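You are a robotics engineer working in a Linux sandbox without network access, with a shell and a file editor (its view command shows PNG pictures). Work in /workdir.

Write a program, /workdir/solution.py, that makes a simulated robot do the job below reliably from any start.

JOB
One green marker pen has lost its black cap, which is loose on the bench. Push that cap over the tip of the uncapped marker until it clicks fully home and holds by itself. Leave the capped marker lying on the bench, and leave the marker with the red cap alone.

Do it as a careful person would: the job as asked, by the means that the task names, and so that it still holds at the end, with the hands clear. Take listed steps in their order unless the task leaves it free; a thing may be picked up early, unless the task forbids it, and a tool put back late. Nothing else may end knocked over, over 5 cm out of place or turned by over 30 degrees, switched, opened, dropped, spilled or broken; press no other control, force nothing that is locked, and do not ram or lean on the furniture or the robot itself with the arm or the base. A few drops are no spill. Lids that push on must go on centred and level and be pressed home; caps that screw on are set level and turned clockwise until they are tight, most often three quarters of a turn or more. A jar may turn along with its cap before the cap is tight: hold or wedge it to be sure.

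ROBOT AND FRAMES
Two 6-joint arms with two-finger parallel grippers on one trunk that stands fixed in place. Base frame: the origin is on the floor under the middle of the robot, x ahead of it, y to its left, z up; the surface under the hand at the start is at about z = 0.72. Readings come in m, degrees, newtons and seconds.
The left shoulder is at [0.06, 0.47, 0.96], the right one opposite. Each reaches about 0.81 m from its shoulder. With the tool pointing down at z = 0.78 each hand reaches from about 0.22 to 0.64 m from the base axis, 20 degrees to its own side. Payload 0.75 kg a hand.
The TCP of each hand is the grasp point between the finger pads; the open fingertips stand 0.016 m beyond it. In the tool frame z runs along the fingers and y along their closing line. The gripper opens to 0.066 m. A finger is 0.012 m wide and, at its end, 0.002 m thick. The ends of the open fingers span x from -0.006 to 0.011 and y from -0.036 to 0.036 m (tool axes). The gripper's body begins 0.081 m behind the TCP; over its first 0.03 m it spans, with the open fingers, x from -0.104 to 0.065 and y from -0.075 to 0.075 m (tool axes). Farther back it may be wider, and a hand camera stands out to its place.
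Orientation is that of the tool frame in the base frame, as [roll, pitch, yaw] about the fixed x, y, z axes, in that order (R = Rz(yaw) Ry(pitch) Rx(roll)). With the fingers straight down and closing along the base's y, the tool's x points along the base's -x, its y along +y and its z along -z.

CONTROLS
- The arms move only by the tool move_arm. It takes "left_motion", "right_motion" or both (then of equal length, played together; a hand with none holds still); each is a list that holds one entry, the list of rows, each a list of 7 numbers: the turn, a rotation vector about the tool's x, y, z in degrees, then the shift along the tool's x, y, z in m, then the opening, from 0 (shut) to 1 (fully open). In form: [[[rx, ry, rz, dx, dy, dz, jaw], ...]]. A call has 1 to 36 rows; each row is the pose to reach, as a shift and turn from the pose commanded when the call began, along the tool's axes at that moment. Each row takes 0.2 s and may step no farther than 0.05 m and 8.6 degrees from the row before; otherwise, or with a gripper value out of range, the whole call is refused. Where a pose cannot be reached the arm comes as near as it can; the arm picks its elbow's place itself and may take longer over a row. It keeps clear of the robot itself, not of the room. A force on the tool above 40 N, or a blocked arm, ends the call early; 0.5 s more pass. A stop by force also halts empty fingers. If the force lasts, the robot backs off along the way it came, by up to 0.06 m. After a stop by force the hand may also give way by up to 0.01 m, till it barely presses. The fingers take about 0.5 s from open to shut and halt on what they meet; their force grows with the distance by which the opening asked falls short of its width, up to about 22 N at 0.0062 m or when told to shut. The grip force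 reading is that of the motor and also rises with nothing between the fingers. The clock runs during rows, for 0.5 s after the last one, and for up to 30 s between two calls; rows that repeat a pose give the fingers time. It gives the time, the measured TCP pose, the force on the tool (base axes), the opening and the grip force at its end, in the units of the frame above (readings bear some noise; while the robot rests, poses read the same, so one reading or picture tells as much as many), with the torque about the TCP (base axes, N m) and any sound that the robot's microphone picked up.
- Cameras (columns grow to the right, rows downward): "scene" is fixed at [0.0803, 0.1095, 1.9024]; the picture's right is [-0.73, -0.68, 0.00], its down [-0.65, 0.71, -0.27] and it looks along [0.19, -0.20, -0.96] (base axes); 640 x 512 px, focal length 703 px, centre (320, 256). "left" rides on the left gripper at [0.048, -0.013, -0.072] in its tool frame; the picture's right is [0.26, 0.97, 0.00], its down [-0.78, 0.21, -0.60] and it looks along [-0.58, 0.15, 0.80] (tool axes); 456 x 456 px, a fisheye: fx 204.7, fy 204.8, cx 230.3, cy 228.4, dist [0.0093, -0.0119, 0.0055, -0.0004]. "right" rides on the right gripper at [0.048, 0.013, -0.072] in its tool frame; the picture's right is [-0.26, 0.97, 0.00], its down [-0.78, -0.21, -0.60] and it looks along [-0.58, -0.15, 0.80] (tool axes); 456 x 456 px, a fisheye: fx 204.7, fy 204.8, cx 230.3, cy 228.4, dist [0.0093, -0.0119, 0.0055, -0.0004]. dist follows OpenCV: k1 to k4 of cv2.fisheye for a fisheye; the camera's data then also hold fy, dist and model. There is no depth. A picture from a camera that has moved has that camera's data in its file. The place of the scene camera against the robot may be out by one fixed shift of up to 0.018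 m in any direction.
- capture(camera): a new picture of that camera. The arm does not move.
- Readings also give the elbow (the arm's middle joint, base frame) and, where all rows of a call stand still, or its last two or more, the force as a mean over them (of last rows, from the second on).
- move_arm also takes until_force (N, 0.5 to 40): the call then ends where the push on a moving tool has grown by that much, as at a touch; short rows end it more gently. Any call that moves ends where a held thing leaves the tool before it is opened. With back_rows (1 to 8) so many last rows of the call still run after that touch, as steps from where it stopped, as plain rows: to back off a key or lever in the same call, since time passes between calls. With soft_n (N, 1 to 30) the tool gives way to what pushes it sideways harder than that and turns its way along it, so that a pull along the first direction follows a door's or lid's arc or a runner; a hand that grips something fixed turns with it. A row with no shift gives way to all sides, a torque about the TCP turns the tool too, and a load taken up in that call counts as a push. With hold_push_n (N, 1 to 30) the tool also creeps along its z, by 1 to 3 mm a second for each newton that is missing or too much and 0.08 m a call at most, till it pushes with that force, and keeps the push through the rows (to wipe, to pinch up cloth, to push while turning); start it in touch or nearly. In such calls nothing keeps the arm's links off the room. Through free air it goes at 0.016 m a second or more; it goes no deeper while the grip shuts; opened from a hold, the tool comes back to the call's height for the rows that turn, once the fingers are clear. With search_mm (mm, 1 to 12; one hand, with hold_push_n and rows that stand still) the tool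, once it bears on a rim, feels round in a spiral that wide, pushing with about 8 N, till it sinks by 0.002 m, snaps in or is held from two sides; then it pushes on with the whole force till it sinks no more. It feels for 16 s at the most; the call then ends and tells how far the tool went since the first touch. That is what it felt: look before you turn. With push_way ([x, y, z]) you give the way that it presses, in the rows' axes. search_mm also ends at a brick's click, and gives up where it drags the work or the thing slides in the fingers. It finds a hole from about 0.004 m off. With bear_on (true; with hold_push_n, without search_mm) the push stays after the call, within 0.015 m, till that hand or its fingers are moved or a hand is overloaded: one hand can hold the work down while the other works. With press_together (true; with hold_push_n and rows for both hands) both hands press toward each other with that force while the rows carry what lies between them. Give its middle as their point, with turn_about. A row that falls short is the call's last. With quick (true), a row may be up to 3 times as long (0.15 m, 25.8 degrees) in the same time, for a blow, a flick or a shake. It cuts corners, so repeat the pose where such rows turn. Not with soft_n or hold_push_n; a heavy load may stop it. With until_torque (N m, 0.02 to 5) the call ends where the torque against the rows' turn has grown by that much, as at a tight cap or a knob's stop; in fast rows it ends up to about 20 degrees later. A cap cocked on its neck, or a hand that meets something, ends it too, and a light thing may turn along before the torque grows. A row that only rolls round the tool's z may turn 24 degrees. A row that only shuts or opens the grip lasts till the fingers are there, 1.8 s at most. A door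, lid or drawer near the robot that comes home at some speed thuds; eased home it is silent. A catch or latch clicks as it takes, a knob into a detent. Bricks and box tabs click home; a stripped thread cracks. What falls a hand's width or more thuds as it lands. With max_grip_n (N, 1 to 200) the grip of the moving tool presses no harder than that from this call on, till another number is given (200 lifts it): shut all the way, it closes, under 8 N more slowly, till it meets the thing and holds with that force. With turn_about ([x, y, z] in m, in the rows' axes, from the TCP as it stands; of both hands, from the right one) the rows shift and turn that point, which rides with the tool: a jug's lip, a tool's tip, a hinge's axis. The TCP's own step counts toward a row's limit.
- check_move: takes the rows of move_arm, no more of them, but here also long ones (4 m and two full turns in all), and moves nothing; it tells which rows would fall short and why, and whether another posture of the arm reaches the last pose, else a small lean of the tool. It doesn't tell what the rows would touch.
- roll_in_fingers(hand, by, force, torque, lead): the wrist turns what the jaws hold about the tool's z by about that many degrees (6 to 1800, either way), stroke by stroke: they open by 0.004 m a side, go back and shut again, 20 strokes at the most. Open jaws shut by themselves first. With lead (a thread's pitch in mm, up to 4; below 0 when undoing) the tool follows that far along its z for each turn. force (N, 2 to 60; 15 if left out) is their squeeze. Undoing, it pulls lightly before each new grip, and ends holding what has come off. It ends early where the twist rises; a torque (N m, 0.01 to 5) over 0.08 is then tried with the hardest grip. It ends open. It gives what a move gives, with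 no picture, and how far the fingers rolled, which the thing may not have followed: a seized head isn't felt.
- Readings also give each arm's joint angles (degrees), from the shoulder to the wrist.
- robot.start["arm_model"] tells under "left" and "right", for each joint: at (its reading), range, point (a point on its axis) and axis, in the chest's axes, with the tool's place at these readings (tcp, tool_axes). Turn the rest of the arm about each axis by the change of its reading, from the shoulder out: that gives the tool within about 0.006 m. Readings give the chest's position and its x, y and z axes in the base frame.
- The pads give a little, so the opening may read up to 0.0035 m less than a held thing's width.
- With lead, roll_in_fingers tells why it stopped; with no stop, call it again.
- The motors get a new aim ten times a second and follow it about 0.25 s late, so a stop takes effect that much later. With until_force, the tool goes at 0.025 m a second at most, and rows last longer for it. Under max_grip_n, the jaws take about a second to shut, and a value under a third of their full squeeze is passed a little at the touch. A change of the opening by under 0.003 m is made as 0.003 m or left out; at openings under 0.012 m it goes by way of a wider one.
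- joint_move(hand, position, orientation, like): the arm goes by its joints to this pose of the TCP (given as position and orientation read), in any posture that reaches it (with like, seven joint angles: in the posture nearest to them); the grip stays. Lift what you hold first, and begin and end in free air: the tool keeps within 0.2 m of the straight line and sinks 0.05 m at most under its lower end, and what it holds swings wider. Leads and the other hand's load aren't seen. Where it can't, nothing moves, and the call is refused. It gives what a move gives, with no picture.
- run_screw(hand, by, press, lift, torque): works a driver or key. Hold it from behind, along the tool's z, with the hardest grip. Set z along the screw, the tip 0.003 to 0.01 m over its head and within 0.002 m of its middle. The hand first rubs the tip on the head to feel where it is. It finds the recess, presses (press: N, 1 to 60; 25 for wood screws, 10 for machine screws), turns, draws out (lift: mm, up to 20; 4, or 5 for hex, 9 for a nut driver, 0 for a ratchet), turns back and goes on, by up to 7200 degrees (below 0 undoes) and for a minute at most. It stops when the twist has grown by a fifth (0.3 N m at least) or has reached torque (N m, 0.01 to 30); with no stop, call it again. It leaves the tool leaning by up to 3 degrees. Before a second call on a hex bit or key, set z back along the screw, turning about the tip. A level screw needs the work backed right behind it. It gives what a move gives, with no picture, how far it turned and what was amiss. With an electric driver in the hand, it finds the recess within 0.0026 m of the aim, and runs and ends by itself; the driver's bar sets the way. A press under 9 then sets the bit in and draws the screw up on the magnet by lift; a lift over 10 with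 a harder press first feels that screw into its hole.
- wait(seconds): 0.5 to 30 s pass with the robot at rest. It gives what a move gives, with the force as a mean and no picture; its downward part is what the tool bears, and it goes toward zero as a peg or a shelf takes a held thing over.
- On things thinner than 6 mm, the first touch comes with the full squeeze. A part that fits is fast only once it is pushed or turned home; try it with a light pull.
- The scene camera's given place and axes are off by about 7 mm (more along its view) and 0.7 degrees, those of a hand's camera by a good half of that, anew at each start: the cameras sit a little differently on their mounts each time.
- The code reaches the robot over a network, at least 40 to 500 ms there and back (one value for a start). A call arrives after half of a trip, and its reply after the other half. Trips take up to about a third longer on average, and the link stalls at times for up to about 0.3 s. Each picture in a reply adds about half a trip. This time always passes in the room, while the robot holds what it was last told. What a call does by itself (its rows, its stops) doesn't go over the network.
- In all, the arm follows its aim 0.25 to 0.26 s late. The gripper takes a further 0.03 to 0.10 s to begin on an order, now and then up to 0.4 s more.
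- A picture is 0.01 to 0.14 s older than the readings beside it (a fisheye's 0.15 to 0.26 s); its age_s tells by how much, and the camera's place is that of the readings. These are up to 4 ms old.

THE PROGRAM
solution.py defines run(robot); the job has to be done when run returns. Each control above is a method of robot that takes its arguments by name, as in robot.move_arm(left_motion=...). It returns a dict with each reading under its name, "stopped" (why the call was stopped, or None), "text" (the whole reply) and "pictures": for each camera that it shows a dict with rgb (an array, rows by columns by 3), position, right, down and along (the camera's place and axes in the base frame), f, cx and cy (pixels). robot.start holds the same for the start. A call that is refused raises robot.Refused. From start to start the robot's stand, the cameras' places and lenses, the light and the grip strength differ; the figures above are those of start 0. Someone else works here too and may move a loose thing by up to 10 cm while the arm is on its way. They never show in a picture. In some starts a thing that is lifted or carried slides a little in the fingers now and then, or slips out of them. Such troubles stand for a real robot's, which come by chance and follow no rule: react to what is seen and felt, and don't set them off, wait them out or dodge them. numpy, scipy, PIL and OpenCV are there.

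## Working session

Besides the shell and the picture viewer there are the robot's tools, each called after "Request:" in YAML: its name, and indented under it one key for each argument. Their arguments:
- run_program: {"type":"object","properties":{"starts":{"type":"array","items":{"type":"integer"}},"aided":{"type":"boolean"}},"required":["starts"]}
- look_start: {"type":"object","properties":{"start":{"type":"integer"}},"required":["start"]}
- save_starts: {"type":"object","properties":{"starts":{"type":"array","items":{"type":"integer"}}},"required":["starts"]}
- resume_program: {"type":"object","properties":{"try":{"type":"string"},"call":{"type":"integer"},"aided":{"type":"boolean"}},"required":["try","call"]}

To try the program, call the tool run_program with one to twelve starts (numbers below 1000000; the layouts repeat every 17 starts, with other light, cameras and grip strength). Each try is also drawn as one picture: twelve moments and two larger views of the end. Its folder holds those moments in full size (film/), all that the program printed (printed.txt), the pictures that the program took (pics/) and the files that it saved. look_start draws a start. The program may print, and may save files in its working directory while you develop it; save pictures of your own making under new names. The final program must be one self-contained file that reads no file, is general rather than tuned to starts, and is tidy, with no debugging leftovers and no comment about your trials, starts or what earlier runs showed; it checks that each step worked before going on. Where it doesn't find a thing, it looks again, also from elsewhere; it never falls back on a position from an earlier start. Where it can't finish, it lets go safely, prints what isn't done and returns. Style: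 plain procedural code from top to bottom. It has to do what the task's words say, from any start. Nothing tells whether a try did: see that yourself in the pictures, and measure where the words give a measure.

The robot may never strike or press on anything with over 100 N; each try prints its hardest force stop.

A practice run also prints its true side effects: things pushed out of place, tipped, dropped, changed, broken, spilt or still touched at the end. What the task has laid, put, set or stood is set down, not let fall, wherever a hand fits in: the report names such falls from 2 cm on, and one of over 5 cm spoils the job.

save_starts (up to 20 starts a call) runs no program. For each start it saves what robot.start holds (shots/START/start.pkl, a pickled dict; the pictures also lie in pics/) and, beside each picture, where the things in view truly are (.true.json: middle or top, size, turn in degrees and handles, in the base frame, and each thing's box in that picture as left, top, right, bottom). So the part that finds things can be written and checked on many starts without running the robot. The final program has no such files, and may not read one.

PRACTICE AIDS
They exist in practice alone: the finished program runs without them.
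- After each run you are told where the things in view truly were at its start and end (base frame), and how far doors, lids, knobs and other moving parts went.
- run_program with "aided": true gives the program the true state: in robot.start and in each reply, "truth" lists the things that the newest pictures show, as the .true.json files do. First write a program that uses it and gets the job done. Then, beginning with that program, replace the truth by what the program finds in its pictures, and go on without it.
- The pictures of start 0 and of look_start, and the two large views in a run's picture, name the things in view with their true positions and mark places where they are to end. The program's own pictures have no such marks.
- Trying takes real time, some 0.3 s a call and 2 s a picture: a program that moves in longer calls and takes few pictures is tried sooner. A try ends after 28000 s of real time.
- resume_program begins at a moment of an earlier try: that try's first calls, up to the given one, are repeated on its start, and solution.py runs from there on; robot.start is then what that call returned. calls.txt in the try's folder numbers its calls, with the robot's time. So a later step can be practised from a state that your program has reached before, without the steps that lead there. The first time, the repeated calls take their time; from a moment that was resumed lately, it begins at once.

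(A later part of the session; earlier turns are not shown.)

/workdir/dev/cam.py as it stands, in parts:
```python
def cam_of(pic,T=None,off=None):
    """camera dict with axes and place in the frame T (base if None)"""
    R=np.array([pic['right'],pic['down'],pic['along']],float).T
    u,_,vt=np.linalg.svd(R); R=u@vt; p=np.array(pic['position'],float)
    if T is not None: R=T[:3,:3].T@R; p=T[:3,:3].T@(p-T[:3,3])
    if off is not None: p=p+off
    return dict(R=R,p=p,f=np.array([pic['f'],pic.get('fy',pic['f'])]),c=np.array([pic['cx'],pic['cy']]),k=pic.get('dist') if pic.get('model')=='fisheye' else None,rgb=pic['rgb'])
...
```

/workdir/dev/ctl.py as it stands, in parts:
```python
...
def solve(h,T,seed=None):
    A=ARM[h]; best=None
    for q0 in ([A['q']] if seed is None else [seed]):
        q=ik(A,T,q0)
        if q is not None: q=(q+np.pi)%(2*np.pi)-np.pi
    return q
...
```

```bash
mkdir -p /workdir/src; cd /workdir; cat > src/a_head.py <<'E'
"""Push the loose black cap onto the bare green marker and lay the marker back on the bench.

The right hand takes the cap and the left hand the marker. Both parts are located by fitting
their outlines in the pictures. The hands line them up low over the bench, press the cap home
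and try it with a light pull.

A pose is a 4 x 4 matrix. A part's z runs along its axis: the marker's origin is its shoulder,
with z toward the nib; the cap's origin is its mouth, with z pointing out of it.
"""
import cv2
import numpy as np
from scipy.spatial.transform import Rotation

BENCH = 0.72
UP = np.array([0.0, 0.0, 1.0])
ORIGIN = np.eye(4)
FLIP = np.diag([1.0, -1.0, -1.0, 1.0])

SIDES = ('left', 'right')
OUTWARD = {'left': 1, 'right': -1}
PART = {'left': 'marker', 'right': 'cap'}

# Rows of (place along the axis, radius).
PROFILE = {
    'marker': 1e-3 * np.array([(-92, 0), (-92, 7.3), (-90.5, 8.5), (-62, 9.9), (-1, 10), (0, 9.5),
                               (0, 8), (15, 8), (23, 4.7), (23, 0)]),
    'cap': 1e-3 * np.array([(-47.5, 0), (-47.5, 7.5), (-45.5, 9), (-10, 10.4), (0, 10.5), (0, 0)]),
}

# The six joints that move, and how far friction makes each one lag behind its command.
JOINTS = [0, 1, 3, 4, 5, 6]
LAG = np.radians([0.15, 1.1, 0.42, 0.25, 0.28, 0.22])

# Outer corners of a hand in its tool frame: fingertips, finger rail and both camera mounts.
HAND_CORNERS = np.array([(x, sign * y, z) for sign in (-1, 1) for x, y, z in [
    (0.003, 0.012, 0.016), (0.035, 0.075, -0.081), (-0.035, 0.075, -0.081),
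    (0.065, 0.02, -0.07), (-0.104, 0.03, -0.081), (-0.104, 0.03, -0.14)]])


class Trouble(Exception):
    """A step did not work."""


# ---------------------------------------------------------------- geometry

def unit(vector):
    return np.asarray(vector, float) / np.linalg.norm(vector, axis=-1, keepdims=True)


def heading(degrees):
    return np.array([np.cos(np.radians(degrees)), np.sin(np.radians(degrees)), 0.0])


def rotation(vector):
    return cv2.Rodrigues(np.asarray(vector, float))[0]


def turn_of(pose):
    return Rotation.from_matrix(pose[:3, :3]).as_rotvec()


def frame(point, z, x):
    """The pose at a point with this z axis, and its x axis as near to x as can be."""
    z = unit(z)
    x = unit(x - np.dot(x, z) * z)
    pose = np.eye(4)
    pose[:3] = np.c_[x, np.cross(z, x), z, point]
    return pose


def inv(pose):
    return np.linalg.inv(pose)


def apply(pose, points):
    return np.asarray(points) @ pose[:3, :3].T + pose[:3, 3]


def shifted(pose, shift):
    pose = pose.copy()
    pose[:3, 3] += shift
    return pose


def nudged(pose, change):
    """Move a pose in its own axes: three shifts, then up to three turns."""
    step = np.eye(4)
    step[:3, :3] = rotation(np.r_[change[3:], 0, 0, 0][:3])
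    step[:3, 3] = change[:3]
    return pose @ step


def apart(a, b):
    """The distance and the angle, in degrees, between two poses."""
    step = inv(a) @ b
    return np.linalg.norm(step[:3, 3]), np.degrees(np.linalg.norm(turn_of(step)))


E
cat > src/c_vision.py <<'E'
# ---------------------------------------------------------------- cameras

def make_camera(picture):
    left, _, right = np.linalg.svd(np.c_[picture['right'], picture['down'], picture['along']])
    return {'axes': left @ right, 'place': np.array(picture['position'], float),
            'focal': np.array([picture['f'], picture.get('fy', picture['f'])]),
            'centre': np.array([picture['cx'], picture['cy']]),
            'fisheye': picture['dist'] if picture.get('model') == 'fisheye' else None,
            'rgb': picture['rgb']}


def seen_from(pose, camera):
    """The same camera, described in the axes of a pose."""
    return dict(camera, axes=pose[:3, :3].T @ camera['axes'], place=apply(inv(pose), camera['place']))


def project(camera, points):
    local = (points - camera['place']) @ camera['axes']
    across, depth = local[..., :2], local[..., 2:]
    if camera['fisheye'] is None:
        return across / np.maximum(depth, 1e-3) * camera['focal'] + camera['centre']
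    radius = np.linalg.norm(across, axis=-1, keepdims=True) + 1e-12
    angle = np.arctan2(radius, depth)
    bent = angle * np.polyval([*camera['fisheye'][::-1], 1], angle ** 2)
    return across / radius * bent * camera['focal'] + camera['centre']


def in_view(camera, pixels):
    half = np.array(camera['rgb'].shape[1::-1]) / 2
    if camera['fisheye'] is None:
        return (np.abs(pixels - half) < half - 4).all(-1)
    return np.linalg.norm(pixels - half, axis=-1) < half[0] - 8


def sample(image, pixels):
    grid = np.asarray(pixels, np.float32).reshape(-1, pixels.shape[-2], 2)
    values = cv2.remap(image, grid, None, cv2.INTER_LINEAR)
    return values.reshape(pixels.shape[:-1] + image.shape[2:])


def tone(camera, part):
    """A grey picture in which the part stands out bright from the wood."""
    red, green, blue = cv2.split(cv2.GaussianBlur(camera['rgb'].astype(np.float32), (0, 0), 0.7))
    if part == 'marker':
        return green + 1.5 * (green - red)
    if part == 'cap':
        return -(red + 0.7 * (red - blue))
    return -(red + green + blue) / 3


def contrast(inner, outer):
    return (inner - outer) / (0.5 * (np.abs(inner) + np.abs(outer)) + 20)


def edge_contrast(image, pixels, normals, gap):
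    return contrast(sample(image, pixels - gap * normals), sample(image, pixels + gap * normals))


def find_edges(image, pixels, normals, span):
    """The falling edge nearest to each pixel along its normal, and a weight for its clearness."""
    steps = np.arange(-span - 1, span + 1.01, 0.25)
    values = sample(image, pixels[:, None] + steps[:, None] * normals[:, None])
    fall, steps, rows = values[:, :-8] - values[:, 8:], steps[4:-4], np.arange(len(pixels))
    peak = np.argmax(fall * np.exp(-0.5 * (steps / span) ** 2), 1).clip(2, len(steps) - 3)
    for _ in range(3):
        climb = np.argmax([fall[rows, peak + k] for k in (-1, 0, 1)], 0) - 1
        peak = (peak + climb).clip(2, len(steps) - 3)
    before, top, after = (fall[rows, peak + k] for k in (-2, 0, 2))
    fine = (0.25 * (before - after) / np.minimum(before - 2 * top + after, -1e-3)).clip(-0.25, 0.25)
    edges = pixels + (steps[peak] + fine)[:, None] * normals
    weights = ((edge_contrast(image, edges, normals, 1.5) - 0.04) / 0.16).clip(0, 1)
    return edges, weights * (top >= np.maximum(before, after))


def robust_step(slopes, errors, weights, scale, prior):
    """A least-squares step that discounts outliers; each unknown has a unit prior, now at prior."""
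    step = np.zeros(len(prior))
    weighted = slopes.T * weights
    for _ in range(6):
        step = -np.linalg.solve(weighted @ slopes + np.eye(len(prior)), weighted @ errors + prior)
        weighted = slopes.T * weights / (1 + ((errors + slopes @ step) / scale) ** 2)
    return step


def lens_offset(cameras, opening):
    """How far a hand camera sits from its given place, judged by the edges of the open fingers."""
    points, tangents = [], []
    for sign in (-1, 1):
        for corner, way, distances, sense in [
                ((0.0073, opening / 2 + 0.0024, 0.016), (0.2, 0.43, -1), range(2, 22, 2), 1),
                ((0.0073, opening / 2, 0.016), (-1, 0, 0), np.arange(1.5, 9), -1),
                ((-0.0023, opening / 2, 0.016), (-0.37, 0.103, -1), range(3, 30, 3), -1)]:
            corner, way = np.multiply([corner, way], [1, sign, 1])
            points += [corner + 1e-3 * distance * way for distance in distances]
            tangents += [way * sense * sign] * len(distances)
    camera, points = cameras[0], np.array(points)
    image = np.min([tone(each, 'finger') for each in cameras], 0)
    along = project(camera, points + 1e-4 * np.array(tangents)) - project(camera, points)
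    normals = unit(np.c_[along[:, 1], -along[:, 0]])
    offsets = 1e-3 * np.mgrid[-11:12, -11:12, -14:15:2].reshape(3, -1).T
    scores = edge_contrast(image, project(camera, points - offsets[:, None]), normals, 2.5)
    offset = offsets[np.argmax(scores.clip(-0.2, 0.5).mean(1))]
    for span in (4, 3, 2, 2):
        pixels = project(camera, points - offset)
        edges, weights = find_edges(image, pixels, normals, span)
        slopes = [((project(camera, points - offset - 1e-5 * axis) - pixels) * normals).sum(1) * 3e3
                  for axis in np.eye(3)]
        errors = ((pixels - edges) * normals).sum(1)
        offset = offset + 0.03 * robust_step(np.transpose(slopes), errors, weights, 0.3 * span, np.zeros(3))
    return offset


# ---------------------------------------------------------------- fitting outlines

def contour(part, eye):
    """Points where lines of sight from the eye graze the part, and the surface normals there."""
    steps = np.diff(PROFILE[part], axis=0)
    slants = np.arctan2(-steps[:, 1], steps[:, 0])
    distance = max(np.hypot(eye[0], eye[1]), 1e-6)
    found = []
    for i, ((z, radius), (length, widening)) in enumerate(zip(PROFILE[part], steps)):
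        if length > 0.001:
            count = int(np.ceil(length / 0.0025))
            for share in (np.arange(count) + 0.5) / count:
                at, wide = z + share * length, radius + share * widening
                cosine = (wide + (at - eye[2]) * np.tan(slants[i])) / distance
                if abs(cosine) < 1:
                    found += [(at, wide, sign * np.arccos(cosine), slants[i]) for sign in (-1, 1)]
        if i and slants[i] > slants[i - 1]:
            for angle in np.linspace(-np.pi, np.pi, int(radius * 3000), endpoint=False):
                slant = np.arctan((distance * np.cos(angle) - radius) / (z - eye[2] + 1e-9))
                if slants[i - 1] < slant < slants[i]:
                    found.append((z, radius, angle, slant))
    z, radius, angle, slant = np.reshape(found, (-1, 4)).T
    angle = angle + np.arctan2(eye[1], eye[0])
    radial = np.c_[np.cos(angle), np.sin(angle)]
    return np.c_[radial * radius[:, None], z], np.c_[radial * np.cos(slant)[:, None], np.sin(slant)]


def in_part(part, points):
    z, radius = PROFILE[part].T
    radius = np.interp(points[..., 2], z + 1e-9 * np.arange(len(z)), radius, left=-1, right=-1)
    return np.hypot(points[..., 0], points[..., 1]) < radius


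def in_fingers(opening, points):
    back = 0.016 - points[..., 2]
    out = np.abs(points[..., 1]) - opening / 2
    return ((back > -0.002) & (back < 0.1) & (np.abs(points[..., 0] - 0.0025) < 0.0068 + 0.37 * back)
            & (out > 0.1 * back - 0.002) & (out < 0.0044 + 0.5 * back))


def outline(camera, part, poses, hands):
    """The visible outline of one of the parts: its points, their pixels and outward normals."""
    pose = poses[part]
    eye = apply(inv(pose), camera['place'])
    points, normals = contour(part, eye)
    sight = points + 0.001 * normals - eye
    depth, sight = np.linalg.norm(sight, axis=1, keepdims=True), unit(sight)
    beyond = np.arange(-0.08, 0.08, 0.0015)
    probes = apply(pose, eye + (depth + beyond)[..., None] * sight[:, None])
    hidden = np.zeros(probes.shape[:2], bool)
    for name, other in poses.items():
        hidden |= in_part(name, apply(inv(other), probes)) & ((beyond < 0.003) | (name == part))
    for tool, opening in hands:
        # The black cap has no edge against a black finger behind it either.
        hidden |= (in_fingers(opening, apply(inv(tool), probes)) & (depth + beyond > 0.02)
                   & ((beyond < 0.003) | (part == 'cap')))
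    pixels = project(camera, apply(pose, points))
    along = project(camera, apply(pose, points + 1e-4 * np.cross(normals, sight))) - pixels
    outward = project(camera, apply(pose, points + 1e-4 * normals)) - pixels
    across = unit(np.c_[along[:, 1], -along[:, 0]])
    across *= np.sign((outward * across).sum(1, keepdims=True))
    shown = ~hidden.any(1) & in_view(camera, pixels)
    return points[shown], pixels[shown], across[shown]


def match_outline(view, image, span, coarse):
    """Pair outline points with edges: shifted all together if coarse, else one by one."""
    points, pixels, normals = outline(*view)
    if len(points) < 4:
        return points[:0], pixels[:0], normals[:0], np.zeros(0)
    if not coarse:
        edges, weights = find_edges(image, pixels, normals, span)
        return points, edges, normals, weights
    shifts = np.mgrid[-1:1:41j, -1:1:41j].reshape(2, -1).T
    scores = edge_contrast(image, pixels + span * shifts[:, None], normals, 2).clip(-0.15, 0.3).mean(1)
    best = shifts[np.argmax(scores - 0.03 * (shifts ** 2).sum(1))]
    return points, pixels + span * best, normals, np.full(len(points), 0.3)


def fit(views_at, spread, spans):
    """Find the unknowns x for which the outlines of views_at(x) lie on edges.

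    A view is (camera, part, poses of the parts, hands); spread is how well each unknown is known
    beforehand, and spans how many pixels each view may be off. Gives x and, for each view, the
    share of its outline that matched.
    """
    x = np.zeros(len(spread))
    images = [tone(*view[:2]) for view in views_at(x)]
    for span in (None, 5, 3, 2, 2, 2):
        matches = [match_outline(view, image, span or wide, span is None)
                   for view, image, wide in zip(views_at(x), images, spans)]
        errors = misfit(views_at(x), matches)
        slopes = np.transpose([(misfit(views_at(x + 1e-3 * axis), matches) - errors) * 1e3
                               for axis in np.diag(spread)])
        weights = np.concatenate([match[3] for match in matches])
        step = robust_step(slopes, errors, weights, 0.3 * span if span else 10, x / spread)
        x = x + step * spread
    matched = weights * np.exp(-0.5 * ((errors + slopes @ step) / 0.7) ** 2)
    ends = np.cumsum([len(match[0]) for match in matches])[:-1]
    return x, [each.sum() / max(len(each), 20) for each in np.split(matched, ends)]


def misfit(views, matches):
    return np.concatenate([((project(camera, apply(poses[part], points)) - edges) * normals).sum(1)
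                           for (camera, part, poses, _), (points, edges, normals, _) in zip(views, matches)])


def parts_of(thing, pose):
    return {'marker': pose, 'cap': pose @ FLIP} if thing == 'capped' else {thing: pose}


def locate(camera, thing, guess, hands, doubt=0.012, spread=(0.01, 0.01, 0.01, 0.08, 0.08)):
    """Refine the pose of the marker, the cap or the capped marker in one picture, and score it."""
    def views_at(x):
        poses = parts_of(thing, nudged(guess, x))
        return [(camera, part, poses, hands) for part in poses]

    span = doubt * camera['focal'][0] / np.linalg.norm(guess[:3, 3] - camera['place'])
    x, shares = fit(views_at, np.array(spread), [span, span])
    return nudged(guess, x), np.mean(shares) - 0.01 * np.sum((x / spread) ** 2)


# ---------------------------------------------------------------- searching the bench

def streaks(camera, part):
    """The likeliest places, with directions, of a bar of the part's tone and size on the bench."""
    angles, size = np.arange(0, 180, 10), 0.002
    across, along = size * np.mgrid[-250:250, -250:250]
    image, scores, grids = tone(camera, part), [], []
    for angle in angles:
        grid = ([0.38, 0, BENCH + 0.012] + along[..., None] * heading(angle)
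                + across[..., None] * heading(angle + 90))
        grids.append(grid[..., :2])
    flat = project(camera, np.dstack([grids[0], np.full(along.shape, BENCH + 0.012)]))
    top = np.where(in_view(camera, flat), sample(image, flat), image.max())
    found = []
    for angle, grid in zip(angles, grids):
        turned = sample(top, (grid - grids[0][0, 0]) / size)
        patch = cv2.blur(turned, (7, 7))
        for length in {'marker': [50], 'cap': [9, 19, 29]}[part]:
            bar = cv2.blur(turned, (length, 7))
            around = [np.roll(bar, step, 0) for step in (-11, 11)]
            around += [np.roll(patch, step * (length // 2 + 10), 1) for step in (-1, 1)]
            score = contrast(bar, np.max(around, 0))
            score[(np.abs(grid - [0.38, 0]) > [0.2, 0.42]).any(-1)] = 0
            peaks = (score > 0.12) & (score == cv2.dilate(score, np.ones((15, 15))))
            found += [(value, point, angle) for value, point in zip(score[peaks], grid[peaks])]
    best = []
    for _, point, angle in sorted(found, key=lambda each: -each[0]):
        if all(np.linalg.norm(point - other[:2]) > 0.04 for other, _ in best):
            best.append((np.r_[point, BENCH + 0.012], heading(angle)))
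    return best[:3]


def guesses(camera, thing):
    """The ways in which the thing could rest on the bench so as to explain this picture."""
    poses = []
    for middle, way in streaks(camera, 'cap' if thing == 'cap' else 'marker'):
        ahead = {'marker': 0.037, 'capped': 0.046, 'cap': 0.024}[thing]
        poses += [frame(middle + sign * ahead * way - 0.002 * UP, sign * way, UP) for sign in (-1, 1)]
        if thing == 'cap':
            sight = camera['place'] - middle
            poses.append(frame(middle + sight * 0.012 / sight[2] - 0.024 * UP, -UP, way))
    return poses


def shows_red(camera, pose):
    """Whether a marker at this pose has red at either end."""
    ends = apply(pose, np.outer([-0.088, -0.082, 0.006, 0.014], UP))
    red, green, _ = sample(camera['rgb'], project(camera, ends)).T.astype(float)
    return (red > 1.6 * green + 20).any()


def survey(cameras, thing, hands):
    """The thing's best pose over these pictures and its best score; the last picture is nearest."""
    results = [(0, 0, None)]
    for guess in [pose for camera in cameras for pose in guesses(camera, thing)]:
        fits = [locate(camera, thing, guess, hands, 0.025) for camera in cameras]
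        scores = [max(score, 0) for _, score in fits]
        if thing != 'cap' and any(score > 0.4 and shows_red(camera, pose)
                                  for camera, (pose, score) in zip(cameras, fits)):
            continue
        pose, score = fits[-1] if scores[-1] > 0.5 else fits[np.argmax(scores)]
        results.append((sum(scores), score, pose))
    return results


E
cat > dev/v.py <<'E'
import pickle,json,time,sys
exec(open('/workdir/src/a_head.py').read()); exec(open('/workdir/src/c_vision.py').read())
np.set_printoptions(suppress=True,linewidth=200,precision=3)
def pose_of(r,h):
    T=np.eye(4); T[:3,:3]=Rotation.from_euler('xyz',r[h+'_orientation'],degrees=True).as_matrix(); T[:3,3]=r[h+'_position']; return T
def save(n,im): cv2.imwrite('/workdir/view/'+n,np.ascontiguousarray(im[...,::-1]))
E
cat > dev/t.py <<'E'
exec(open('dev/v.py').read())
for s in range(17):
    r=pickle.load(open(f'shots/{s}/start.pkl','rb'))
    tr=json.load(open(f'shots/{s}/pics/000_scene.true.json'))['things']
    cams={c:make_camera(r['pictures'][c]) for c in r['pictures']}
    hands=[(pose_of(r,h),0.066) for h in SIDES]
    for h in SIDES:
        T=pose_of(r,h); off=lens_offset([seen_from(T,cams[h])],0.066); cams[h]['place']=cams[h]['place']+T[:3,:3]@off
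        t=time.time(); res=sorted(survey([cams['scene'],cams[h]],PART[h],hands),key=lambda x:-x[0])[:-1]
        true=[o['centre'] for o in tr if o['name'].startswith('black' if h=='left' else 'marker cap') and o['centre'][0]<0.5]
        def d(p):
            c=apply(p,[0,0,-0.0305 if h=='left' else -0.024]); return c
        best=res[0]; others=[x for x in res if np.linalg.norm(d(x[2])-d(best[2]))>0.03 or x[2][:3,2]@best[2][:3,2]<0.8]
        print(s,h,'%.1fs'%(time.time()-t),len(res),'best %.2f %.2f'%best[:2],(d(best[2])-true[0]).round(3) if true else None,best[2][:3,2].round(2),'| next',[('%.2f %.2f'%x[:2],d(x[2]).round(2)[:2].tolist(),x[2][:3,2].round(1).tolist()) for x in others[:2]])
E
python dev/t.py
```

```text
0 left 2.0s 12 best 1.84 0.93 [ 0.012 -0.007 -0.005] [ 0.14  0.99 -0.01] | next [('1.42 0.73', [0.37, 0.05], [-0.2, -1.0, 0.1]), ('1.41 0.68', [0.37, 0.05], [-0.2, -1.0, 0.1])]
0 right 2.9s 18 best 1.57 0.86 [0.001 0.013 0.013] [-0.    0.04 -1.  ] | next [('0.82 0.47', [0.34, -0.17], [0.6, -0.8, -0.0]), ('0.79 0.42', [0.34, -0.17], [-0.5, 0.8, -0.0])]
1 left 1.8s 12 best 1.82 0.93 [ 0.006  0.007 -0.004] [0.17 0.99 0.01] | next [('1.32 0.69', [0.36, 0.16], [-0.2, -1.0, 0.1]), ('1.32 0.69', [0.36, 0.16], [-0.2, -1.0, 0.1])]
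1 right 2.6s 18 best 1.48 0.92 [ 0.011 -0.016  0.006] [ 0.05 -0.08 -1.  ] | next [('0.83 0.46', [0.49, -0.03], [0.0, 1.0, -0.1]), ('0.81 0.50', [0.49, -0.03], [-0.1, -1.0, 0.1])]
2 left 1.6s 12 best 1.43 0.76 [-0.011 -0.009 -0.006] [0.1  1.   0.02] | next [('1.16 0.61', [0.35, 0.09], [-0.1, -1.0, 0.0]), ('1.16 0.70', [0.35, 0.09], [-0.1, -1.0, 0.0])]
2 right 2.5s 18 best 1.57 0.87 [-0.002 -0.007  0.012] [ 0.03  0.02 -1.  ] | next [('0.66 0.42', [0.36, -0.14], [0.7, -0.7, -0.0]), ('0.65 0.42', [0.36, -0.14], [0.7, -0.7, -0.0])]
3 left 1.6s 12 best 1.89 0.94 [ 0.     0.006 -0.006] [0.14 0.99 0.04] | next [('1.41 0.74', [0.36, 0.06], [-0.1, -1.0, 0.1]), ('1.38 0.71', [0.36, 0.06], [-0.1, -1.0, 0.1])]
3 right 2.6s 18 best 1.57 0.91 [-0.005 -0.001  0.014] [-0. -0. -1.] | next [('0.82 0.45', [0.49, -0.13], [-0.1, -1.0, 0.0]), ('0.70 0.43', [0.49, -0.09], [0.1, -0.1, -1.0])]
4 left 1.6s 12 best 1.69 0.88 [-0.001 -0.018 -0.004] [0.16 0.99 0.01] | next [('1.29 0.69', [0.36, 0.13], [-0.2, -1.0, 0.1]), ('1.29 0.74', [0.36, 0.13], [-0.2, -1.0, 0.1])]
4 right 2.6s 18 best 1.57 0.91 [-0.003  0.     0.003] [-0.   -0.01 -1.  ] | next [('0.58 0.33', [0.35, -0.09], [-0.9, -0.4, 0.0]), ('0.56 0.30', [0.35, -0.09], [0.9, 0.4, -0.0])]
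5 left 1.6s 12 best 1.64 0.92 [-0.006 -0.012 -0.006] [0.23 0.97 0.  ] | next [('1.31 0.70', [0.35, 0.09], [-0.2, -1.0, 0.1]), ('1.28 0.72', [0.35, 0.09], [-0.2, -1.0, 0.1])]
5 right 2.5s 18 best 1.53 0.89 [-0.004  0.003  0.02 ] [ 0.   -0.02 -1.  ] | next [('0.75 0.40', [0.51, -0.32], [-1.0, 0.2, -0.0]), ('0.73 0.40', [0.52, -0.31], [1.0, -0.1, -0.0])]
6 left 1.6s 12 best 1.63 0.91 [ 0.006 -0.016 -0.003] [ 0.05  1.   -0.  ] | next [('1.29 0.64', [0.36, 0.04], [-0.0, -1.0, 0.1]), ('1.26 0.71', [0.36, 0.04], [-0.0, -1.0, 0.1])]
6 right 2.5s 18 best 1.56 0.83 [0.003 0.023 0.009] [ 0.03  0.02 -1.  ] | next [('0.73 0.45', [0.52, 0.06], [1.0, -0.3, 0.0]), ('0.70 0.42', [0.51, 0.06], [-0.0, 0.1, -1.0])]
7 left 1.6s 12 best 1.66 0.92 [-0.019 -0.009 -0.002] [0.05 1.   0.01] | next [('1.33 0.76', [0.34, 0.14], [-0.0, -1.0, 0.1]), ('1.29 0.77', [0.34, 0.14], [-0.0, -1.0, 0.1])]
7 right 2.5s 18 best 1.58 0.90 [-0.002 -0.019  0.012] [-0.02 -0.06 -1.  ] | next [('0.95 0.52', [0.47, -0.05], [-0.1, -1.0, 0.1]), ('0.80 0.46', [0.47, -0.05], [0.0, 1.0, -0.1])]
8 left 1.6s 12 best 1.82 0.94 [ 0.009  0.015 -0.009] [0.18 0.98 0.07] | next [('1.34 0.74', [0.37, 0.12], [-0.2, -1.0, 0.1]), ('1.32 0.69', [0.37, 0.12], [-0.2, -1.0, 0.1])]
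8 right 2.5s 18 best 1.43 0.78 [-0.014  0.004  0.015] [-0.02  0.01 -1.  ] | next [('0.84 0.46', [0.57, -0.01], [-0.0, 0.0, -1.0]), ('0.60 0.33', [0.34, -0.11], [-0.2, 1.0, 0.0])]
9 left 1.7s 12 best 1.85 0.94 [-0.011 -0.006  0.   ] [ 0.16  0.99 -0.01] | next [('1.32 0.70', [0.35, 0.04], [-0.2, -1.0, 0.0]), ('1.32 0.65', [0.35, 0.05], [-0.2, -1.0, 0.1])]
9 right 2.5s 18 best 1.47 0.90 [ 0.009 -0.011  0.009] [ 0.01 -0.03 -1.  ] | next [('0.84 0.43', [0.36, -0.18], [-0.1, 1.0, 0.0]), ('0.77 0.41', [0.36, -0.18], [0.1, -1.0, 0.0])]
10 left 1.6s 9 best 1.71 0.93 [ 0.011 -0.018  0.002] [0.08 1.   0.04] | next [('1.33 0.68', [0.37, 0.13], [-0.1, -1.0, -0.0]), ('1.20 0.72', [0.37, 0.13], [-0.1, -1.0, -0.0])]
10 right 2.5s 18 best 1.58 0.69 [-0.01   0.003  0.006] [-0.02  0.01 -1.  ] | next [('0.70 0.36', [0.34, 0.12], [-0.1, -0.0, -1.0]), ('0.68 0.40', [0.35, -0.08], [-0.4, 0.9, -0.0])]
11 left 1.6s 12 best 1.67 0.92 [-0.023 -0.006  0.008] [ 0.1   0.99 -0.03] | next [('1.23 0.65', [0.34, 0.1], [-0.1, -1.0, 0.0]), ('1.20 0.69', [0.34, 0.1], [-0.1, -1.0, 0.0])]
11 right 2.6s 18 best 1.36 0.72 [0.006 0.009 0.015] [ 0.06 -0.02 -1.  ] | next [('0.91 0.48', [0.35, -0.12], [-1.0, -0.1, -0.0]), ('0.90 0.50', [0.35, -0.12], [1.0, 0.1, -0.0])]
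12 left 1.6s 12 best 1.36 0.85 [-0.021 -0.015 -0.003] [0.17 0.98 0.01] | next [('1.15 0.68', [0.34, 0.09], [-0.2, -1.0, 0.0]), ('1.13 0.69', [0.34, 0.09], [-0.2, -1.0, 0.0])]
12 right 2.6s 18 best 1.41 0.74 [-0.004 -0.012  0.014] [ 0.   -0.04 -1.  ] | next [('1.15 0.51', [0.34, 0.07], [-0.1, 0.0, -1.0]), ('0.59 0.30', [0.45, -0.3], [-1.0, -0.0, -0.0])]
13 left 1.7s 12 best 1.66 0.89 [ 0.    -0.008 -0.003] [0.1  0.99 0.02] | next [('1.35 0.77', [0.36, 0.09], [-0.1, -1.0, 0.1]), ('1.33 0.75', [0.36, 0.09], [-0.1, -1.0, 0.1])]
13 right 2.6s 18 best 1.57 0.93 [-0.     0.007  0.008] [ 0.04 -0.02 -1.  ] | next [('0.75 0.52', [0.34, 0.11], [-0.0, 0.0, -1.0]), ('0.62 0.32', [0.5, -0.08], [0.4, 0.9, -0.0])]
14 left 1.7s 12 best 1.67 0.91 [-0.007  0.007 -0.007] [ 0.09  1.   -0.02] | next [('1.33 0.57', [0.55, -0.27], [1.0, -0.2, -0.1]), ('1.32 0.75', [0.35, 0.11], [-0.1, -1.0, 0.1])]
14 right 2.5s 18 best 1.50 0.83 [-0.012  0.011  0.014] [-0.01  0.03 -1.  ] | next [('0.89 0.51', [0.35, -0.12], [-1.0, -0.1, -0.0]), ('0.82 0.46', [0.35, -0.12], [1.0, 0.1, -0.0])]
15 left 1.8s 12 best 1.80 0.91 [ 0.004 -0.005 -0.004] [ 0.17  0.99 -0.01] | next [('1.38 0.72', [0.36, 0.1], [-0.2, -1.0, 0.1]), ('1.38 0.73', [0.36, 0.1], [-0.2, -1.0, 0.1])]
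15 right 2.5s 18 best 1.57 0.86 [-0.006 -0.016  0.014] [ 0.02 -0.04 -1.  ] | next [('0.89 0.53', [0.53, -0.12], [-0.1, 0.1, -1.0]), ('0.84 0.47', [0.35, -0.13], [-1.0, -0.1, 0.0])]
16 left 1.6s 12 best 1.82 0.94 [-0.017 -0.017 -0.   ] [ 0.15  0.99 -0.03] | next [('1.34 0.69', [0.34, 0.09], [-0.1, -1.0, 0.0]), ('1.33 0.61', [0.34, 0.09], [-0.1, -1.0, 0.1])]
16 right 2.6s 18 best 1.52 0.88 [-0.003 -0.011  0.018] [ 0.02 -0.04 -1.  ] | next [('0.82 0.51', [0.35, -0.13], [-1.0, -0.1, 0.0]), ('0.79 0.49', [0.35, -0.13], [1.0, 0.1, -0.0])]
```

```bash
cd /workdir; cat > dev/t.py <<'E'
exec(open('dev/v.py').read())
ims=[]
for s in (14,9,13,3,10):
    r=pickle.load(open(f'shots/{s}/start.pkl','rb'))
    tr=json.load(open(f'shots/{s}/pics/000_scene.true.json'))['things']
    cams={c:make_camera(r['pictures'][c]) for c in r['pictures']}
    c=[o['centre'] for o in tr if o['name'].startswith('red')]
    if not c: continue
    for k in cams:
        uv=project(cams[k],np.array(c[0])).astype(int); im=np.pad(cams[k]['rgb'],((300,300),(300,300),(0,0)))[uv[1]+240:uv[1]+360,uv[0]+240:uv[0]+360]
        ims.append(cv2.resize(im,(330,330),interpolation=cv2.INTER_NEAREST))
save('m.png',np.hstack([np.vstack(ims[i:i+3]) for i in range(0,len(ims),3)]))
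E
python dev/t.py
```

```text
(no output)
```

View /workdir/view/m.png

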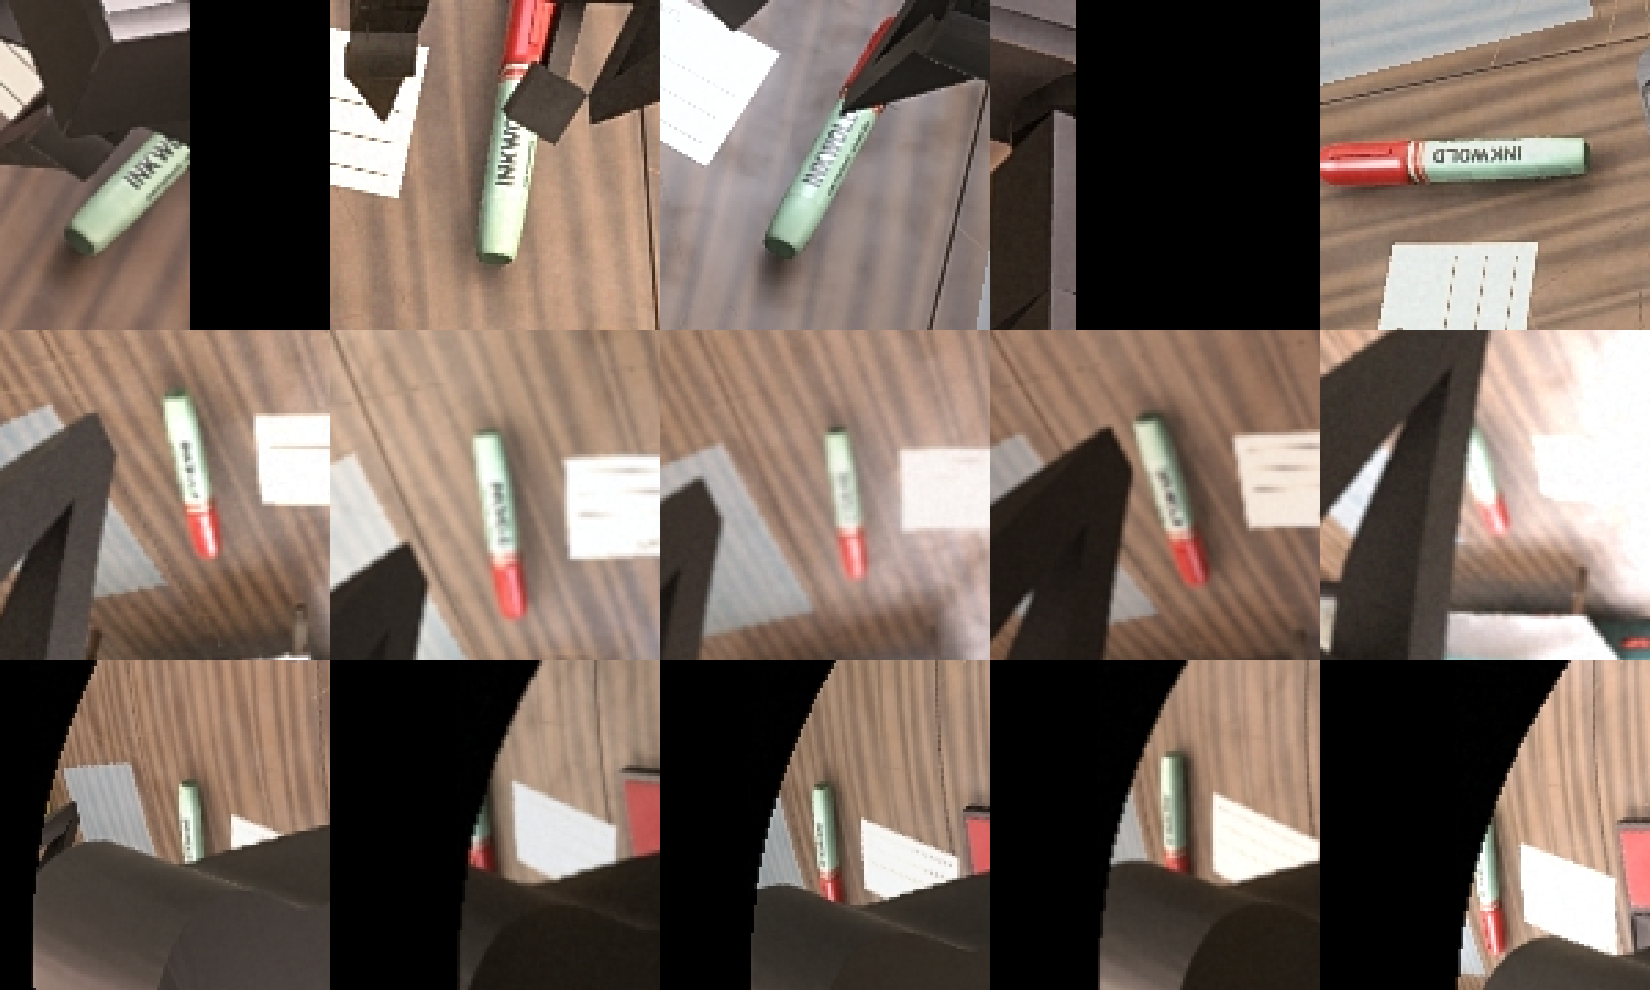

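```bash
cd /workdir; python - <<'E'
s=open('src/c_vision.py').read()
i=s.index('def shows_red'); s=s[:i]+'''def has_colours(camera, thing, pose):
    """Whether the thing stands out in its own tone from end to end, as a red cap would not."""
    for part, z in SPOTS[thing]:
        middle = apply(parts_of(thing, pose)[part], z * UP)
        across = unit(np.cross(pose[:3, 2], middle - camera['place']))
        pixels = project(camera, middle + np.outer([-0.004, 0, 0.004, -0.018, 0.018], across))
        values = sample(tone(camera, part), pixels)
        if not in_view(camera, pixels).all() or contrast(values[:3].max(), values[3:].mean()) < 0.15:
            return False
    return True


def survey(cameras, thing, hands):
    """Poses of the thing on the bench, best first; of the cameras, the last is trusted most."""
    results = []
    for guess in [pose for camera in cameras for pose in guesses(camera, thing)]:
        total, best = 0, None
        for camera in cameras:
            pose, score = locate(camera, thing, guess, hands, 0.025)
            coloured = has_colours(camera, thing, pose)
            total += max(score, 0) * (1 if coloured else 0.5)
            if coloured and score > GOOD_FIT:
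                best = pose
        if best is not None:
            results.append((total, best))
    return sorted(results, key=lambda each: -each[0])


'''
open('src/c_vision.py','w').write(s)
s=open('src/a_head.py').read()
s=s.replace('''
# The six joints''','''# Places along each thing that show its plain colour.
SPOTS = {
    'marker': [('marker', -0.082), ('marker', 0.006), ('marker', 0.015)],
    'cap': [('cap', -0.038), ('cap', -0.024), ('cap', -0.010)],
    'capped': [('marker', -0.082), ('cap', -0.036), ('cap', -0.012)],
}
# The share of an outline that has to lie on edges for a part to count as seen.
GOOD_FIT = 0.5

# The six joints''')
open('src/a_head.py','w').write(s)
E
cat > dev/t.py <<'E'
exec(open('dev/v.py').read())
for s in range(17):
    r=pickle.load(open(f'shots/{s}/start.pkl','rb'))
    tr=json.load(open(f'shots/{s}/pics/000_scene.true.json'))['things']
    cams={c:make_camera(r['pictures'][c]) for c in r['pictures']}
    hands=[(pose_of(r,h),0.066) for h in SIDES]
    for h in SIDES:
        T=pose_of(r,h); off=lens_offset([seen_from(T,cams[h])],0.066); cams[h]['place']=cams[h]['place']+T[:3,:3]@off
        res=survey([cams['scene'],cams[h]],PART[h],hands)
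        def d(p): return apply(p,[0,0,-0.0305 if h=='left' else -0.024])
        best=res[0]; others=[x for x in res if np.linalg.norm(d(x[1])-d(best[1]))>0.03 or x[1][:3,2]@best[1][:3,2]<0.8]
        print(s,h,'%.2f'%best[0],d(best[1]).round(2),'| next',[('%.2f'%x[0],d(x[1]).round(2)[:2].tolist(),x[1][:3,2].round(1).tolist()) for x in others[:1]],end='  ')
    print('capped',[round(x[0],2) for x in survey([cams['scene'],cams['left']],'capped',hands)])
r=pickle.load(open('runs/012_start1/log.pkl','rb')); print([(k,v) for t,x in r for k,v in x.items() if 'heard' in k])
E
python dev/t.py
```

```text
0 left 1.84 [0.37 0.05 0.72] | next [('1.42', [0.37, 0.05], [-0.2, -1.0, 0.1])]  0 right 1.57 [ 0.35 -0.17  0.76] | next []  capped []
1 left 1.82 [0.36 0.17 0.73] | next [('1.32', [0.36, 0.16], [-0.2, -1.0, 0.1])]  1 right 1.48 [ 0.36 -0.1   0.75] | next [('0.81', [0.49, -0.03], [-0.1, -1.0, 0.1])]  capped []
2 left 1.43 [0.35 0.1  0.72] | next [('1.16', [0.35, 0.09], [-0.1, -1.0, 0.0])]  2 right 1.57 [ 0.35 -0.14  0.76] | next []  capped []
3 left 1.89 [0.36 0.07 0.72] | next [('1.41', [0.36, 0.06], [-0.1, -1.0, 0.1])]  3 right 1.57 [ 0.34 -0.18  0.76] | next []  capped []
4 left 1.69 [0.36 0.14 0.73] | next [('1.29', [0.36, 0.13], [-0.2, -1.0, 0.1])]  4 right 1.57 [ 0.35 -0.08  0.75] | next []  capped []
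5 left 1.28 [0.35 0.1  0.72] | next [('1.00', [0.35, 0.09], [-0.2, -1.0, 0.1])]  5 right 1.53 [ 0.35 -0.13  0.76] | next []  capped []
6 left 1.63 [0.37 0.05 0.73] | next [('1.29', [0.36, 0.04], [-0.0, -1.0, 0.1])]  6 right 1.56 [ 0.35 -0.16  0.75] | next []  capped []
7 left 1.66 [0.34 0.15 0.73] | next [('1.33', [0.34, 0.14], [-0.0, -1.0, 0.1])]  7 right 1.58 [ 0.35 -0.1   0.76] | next [('0.95', [0.47, -0.05], [-0.1, -1.0, 0.1])]  capped []
8 left 1.82 [0.37 0.13 0.72] | next [('1.34', [0.37, 0.12], [-0.2, -1.0, 0.1])]  8 right 1.43 [ 0.34 -0.13  0.76] | next []  capped []
9 left 1.85 [0.35 0.05 0.73] | next [('1.32', [0.35, 0.04], [-0.2, -1.0, 0.0])]  9 right 1.47 [ 0.36 -0.19  0.75] | next []  capped []
10 left 1.71 [0.37 0.14 0.73] | next [('1.33', [0.37, 0.13], [-0.1, -1.0, -0.0])]  10 right 1.58 [ 0.34 -0.08  0.75] | next [('0.56', [0.25, -0.27], [0.1, -0.1, -1.0])]  capped []
11 left 1.67 [0.34 0.1  0.74] | next [('1.23', [0.34, 0.1], [-0.1, -1.0, 0.0])]  11 right 1.36 [ 0.36 -0.12  0.76] | next []  capped []
12 left 1.36 [0.34 0.1  0.73] | next [('1.15', [0.34, 0.09], [-0.2, -1.0, 0.0])]  12 right 1.41 [ 0.35 -0.14  0.76] | next [('1.15', [0.34, 0.07], [-0.1, 0.0, -1.0])]  capped []
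13 left 1.66 [0.36 0.1  0.73] | next [('1.35', [0.36, 0.09], [-0.1, -1.0, 0.1])]  13 right 1.57 [ 0.35 -0.12  0.75] | next [('0.75', [0.34, 0.11], [-0.0, 0.0, -1.0])]  capped []
14 left 1.67 [0.35 0.12 0.72] | next [('1.32', [0.35, 0.11], [-0.1, -1.0, 0.1])]  14 right 1.50 [ 0.34 -0.12  0.76] | next [('0.70', [0.35, -0.12], [-1.0, -0.1, -0.0])]  capped []
15 left 1.80 [0.36 0.11 0.73] | next [('1.38', [0.36, 0.1], [-0.2, -1.0, 0.1])]  15 right 1.57 [ 0.34 -0.15  0.76] | next [('0.89', [0.53, -0.12], [-0.1, 0.1, -1.0])]  capped []
16 left 1.82 [0.34 0.09 0.73] | next [('1.34', [0.34, 0.09], [-0.1, -1.0, 0.0])]  16 right 1.52 [ 0.35 -0.14  0.76] | next []  capped []
[('heard', 'snap'), ('heard', 'snap'), ('heard', 'pop'), ('heard', 'pop')]
```

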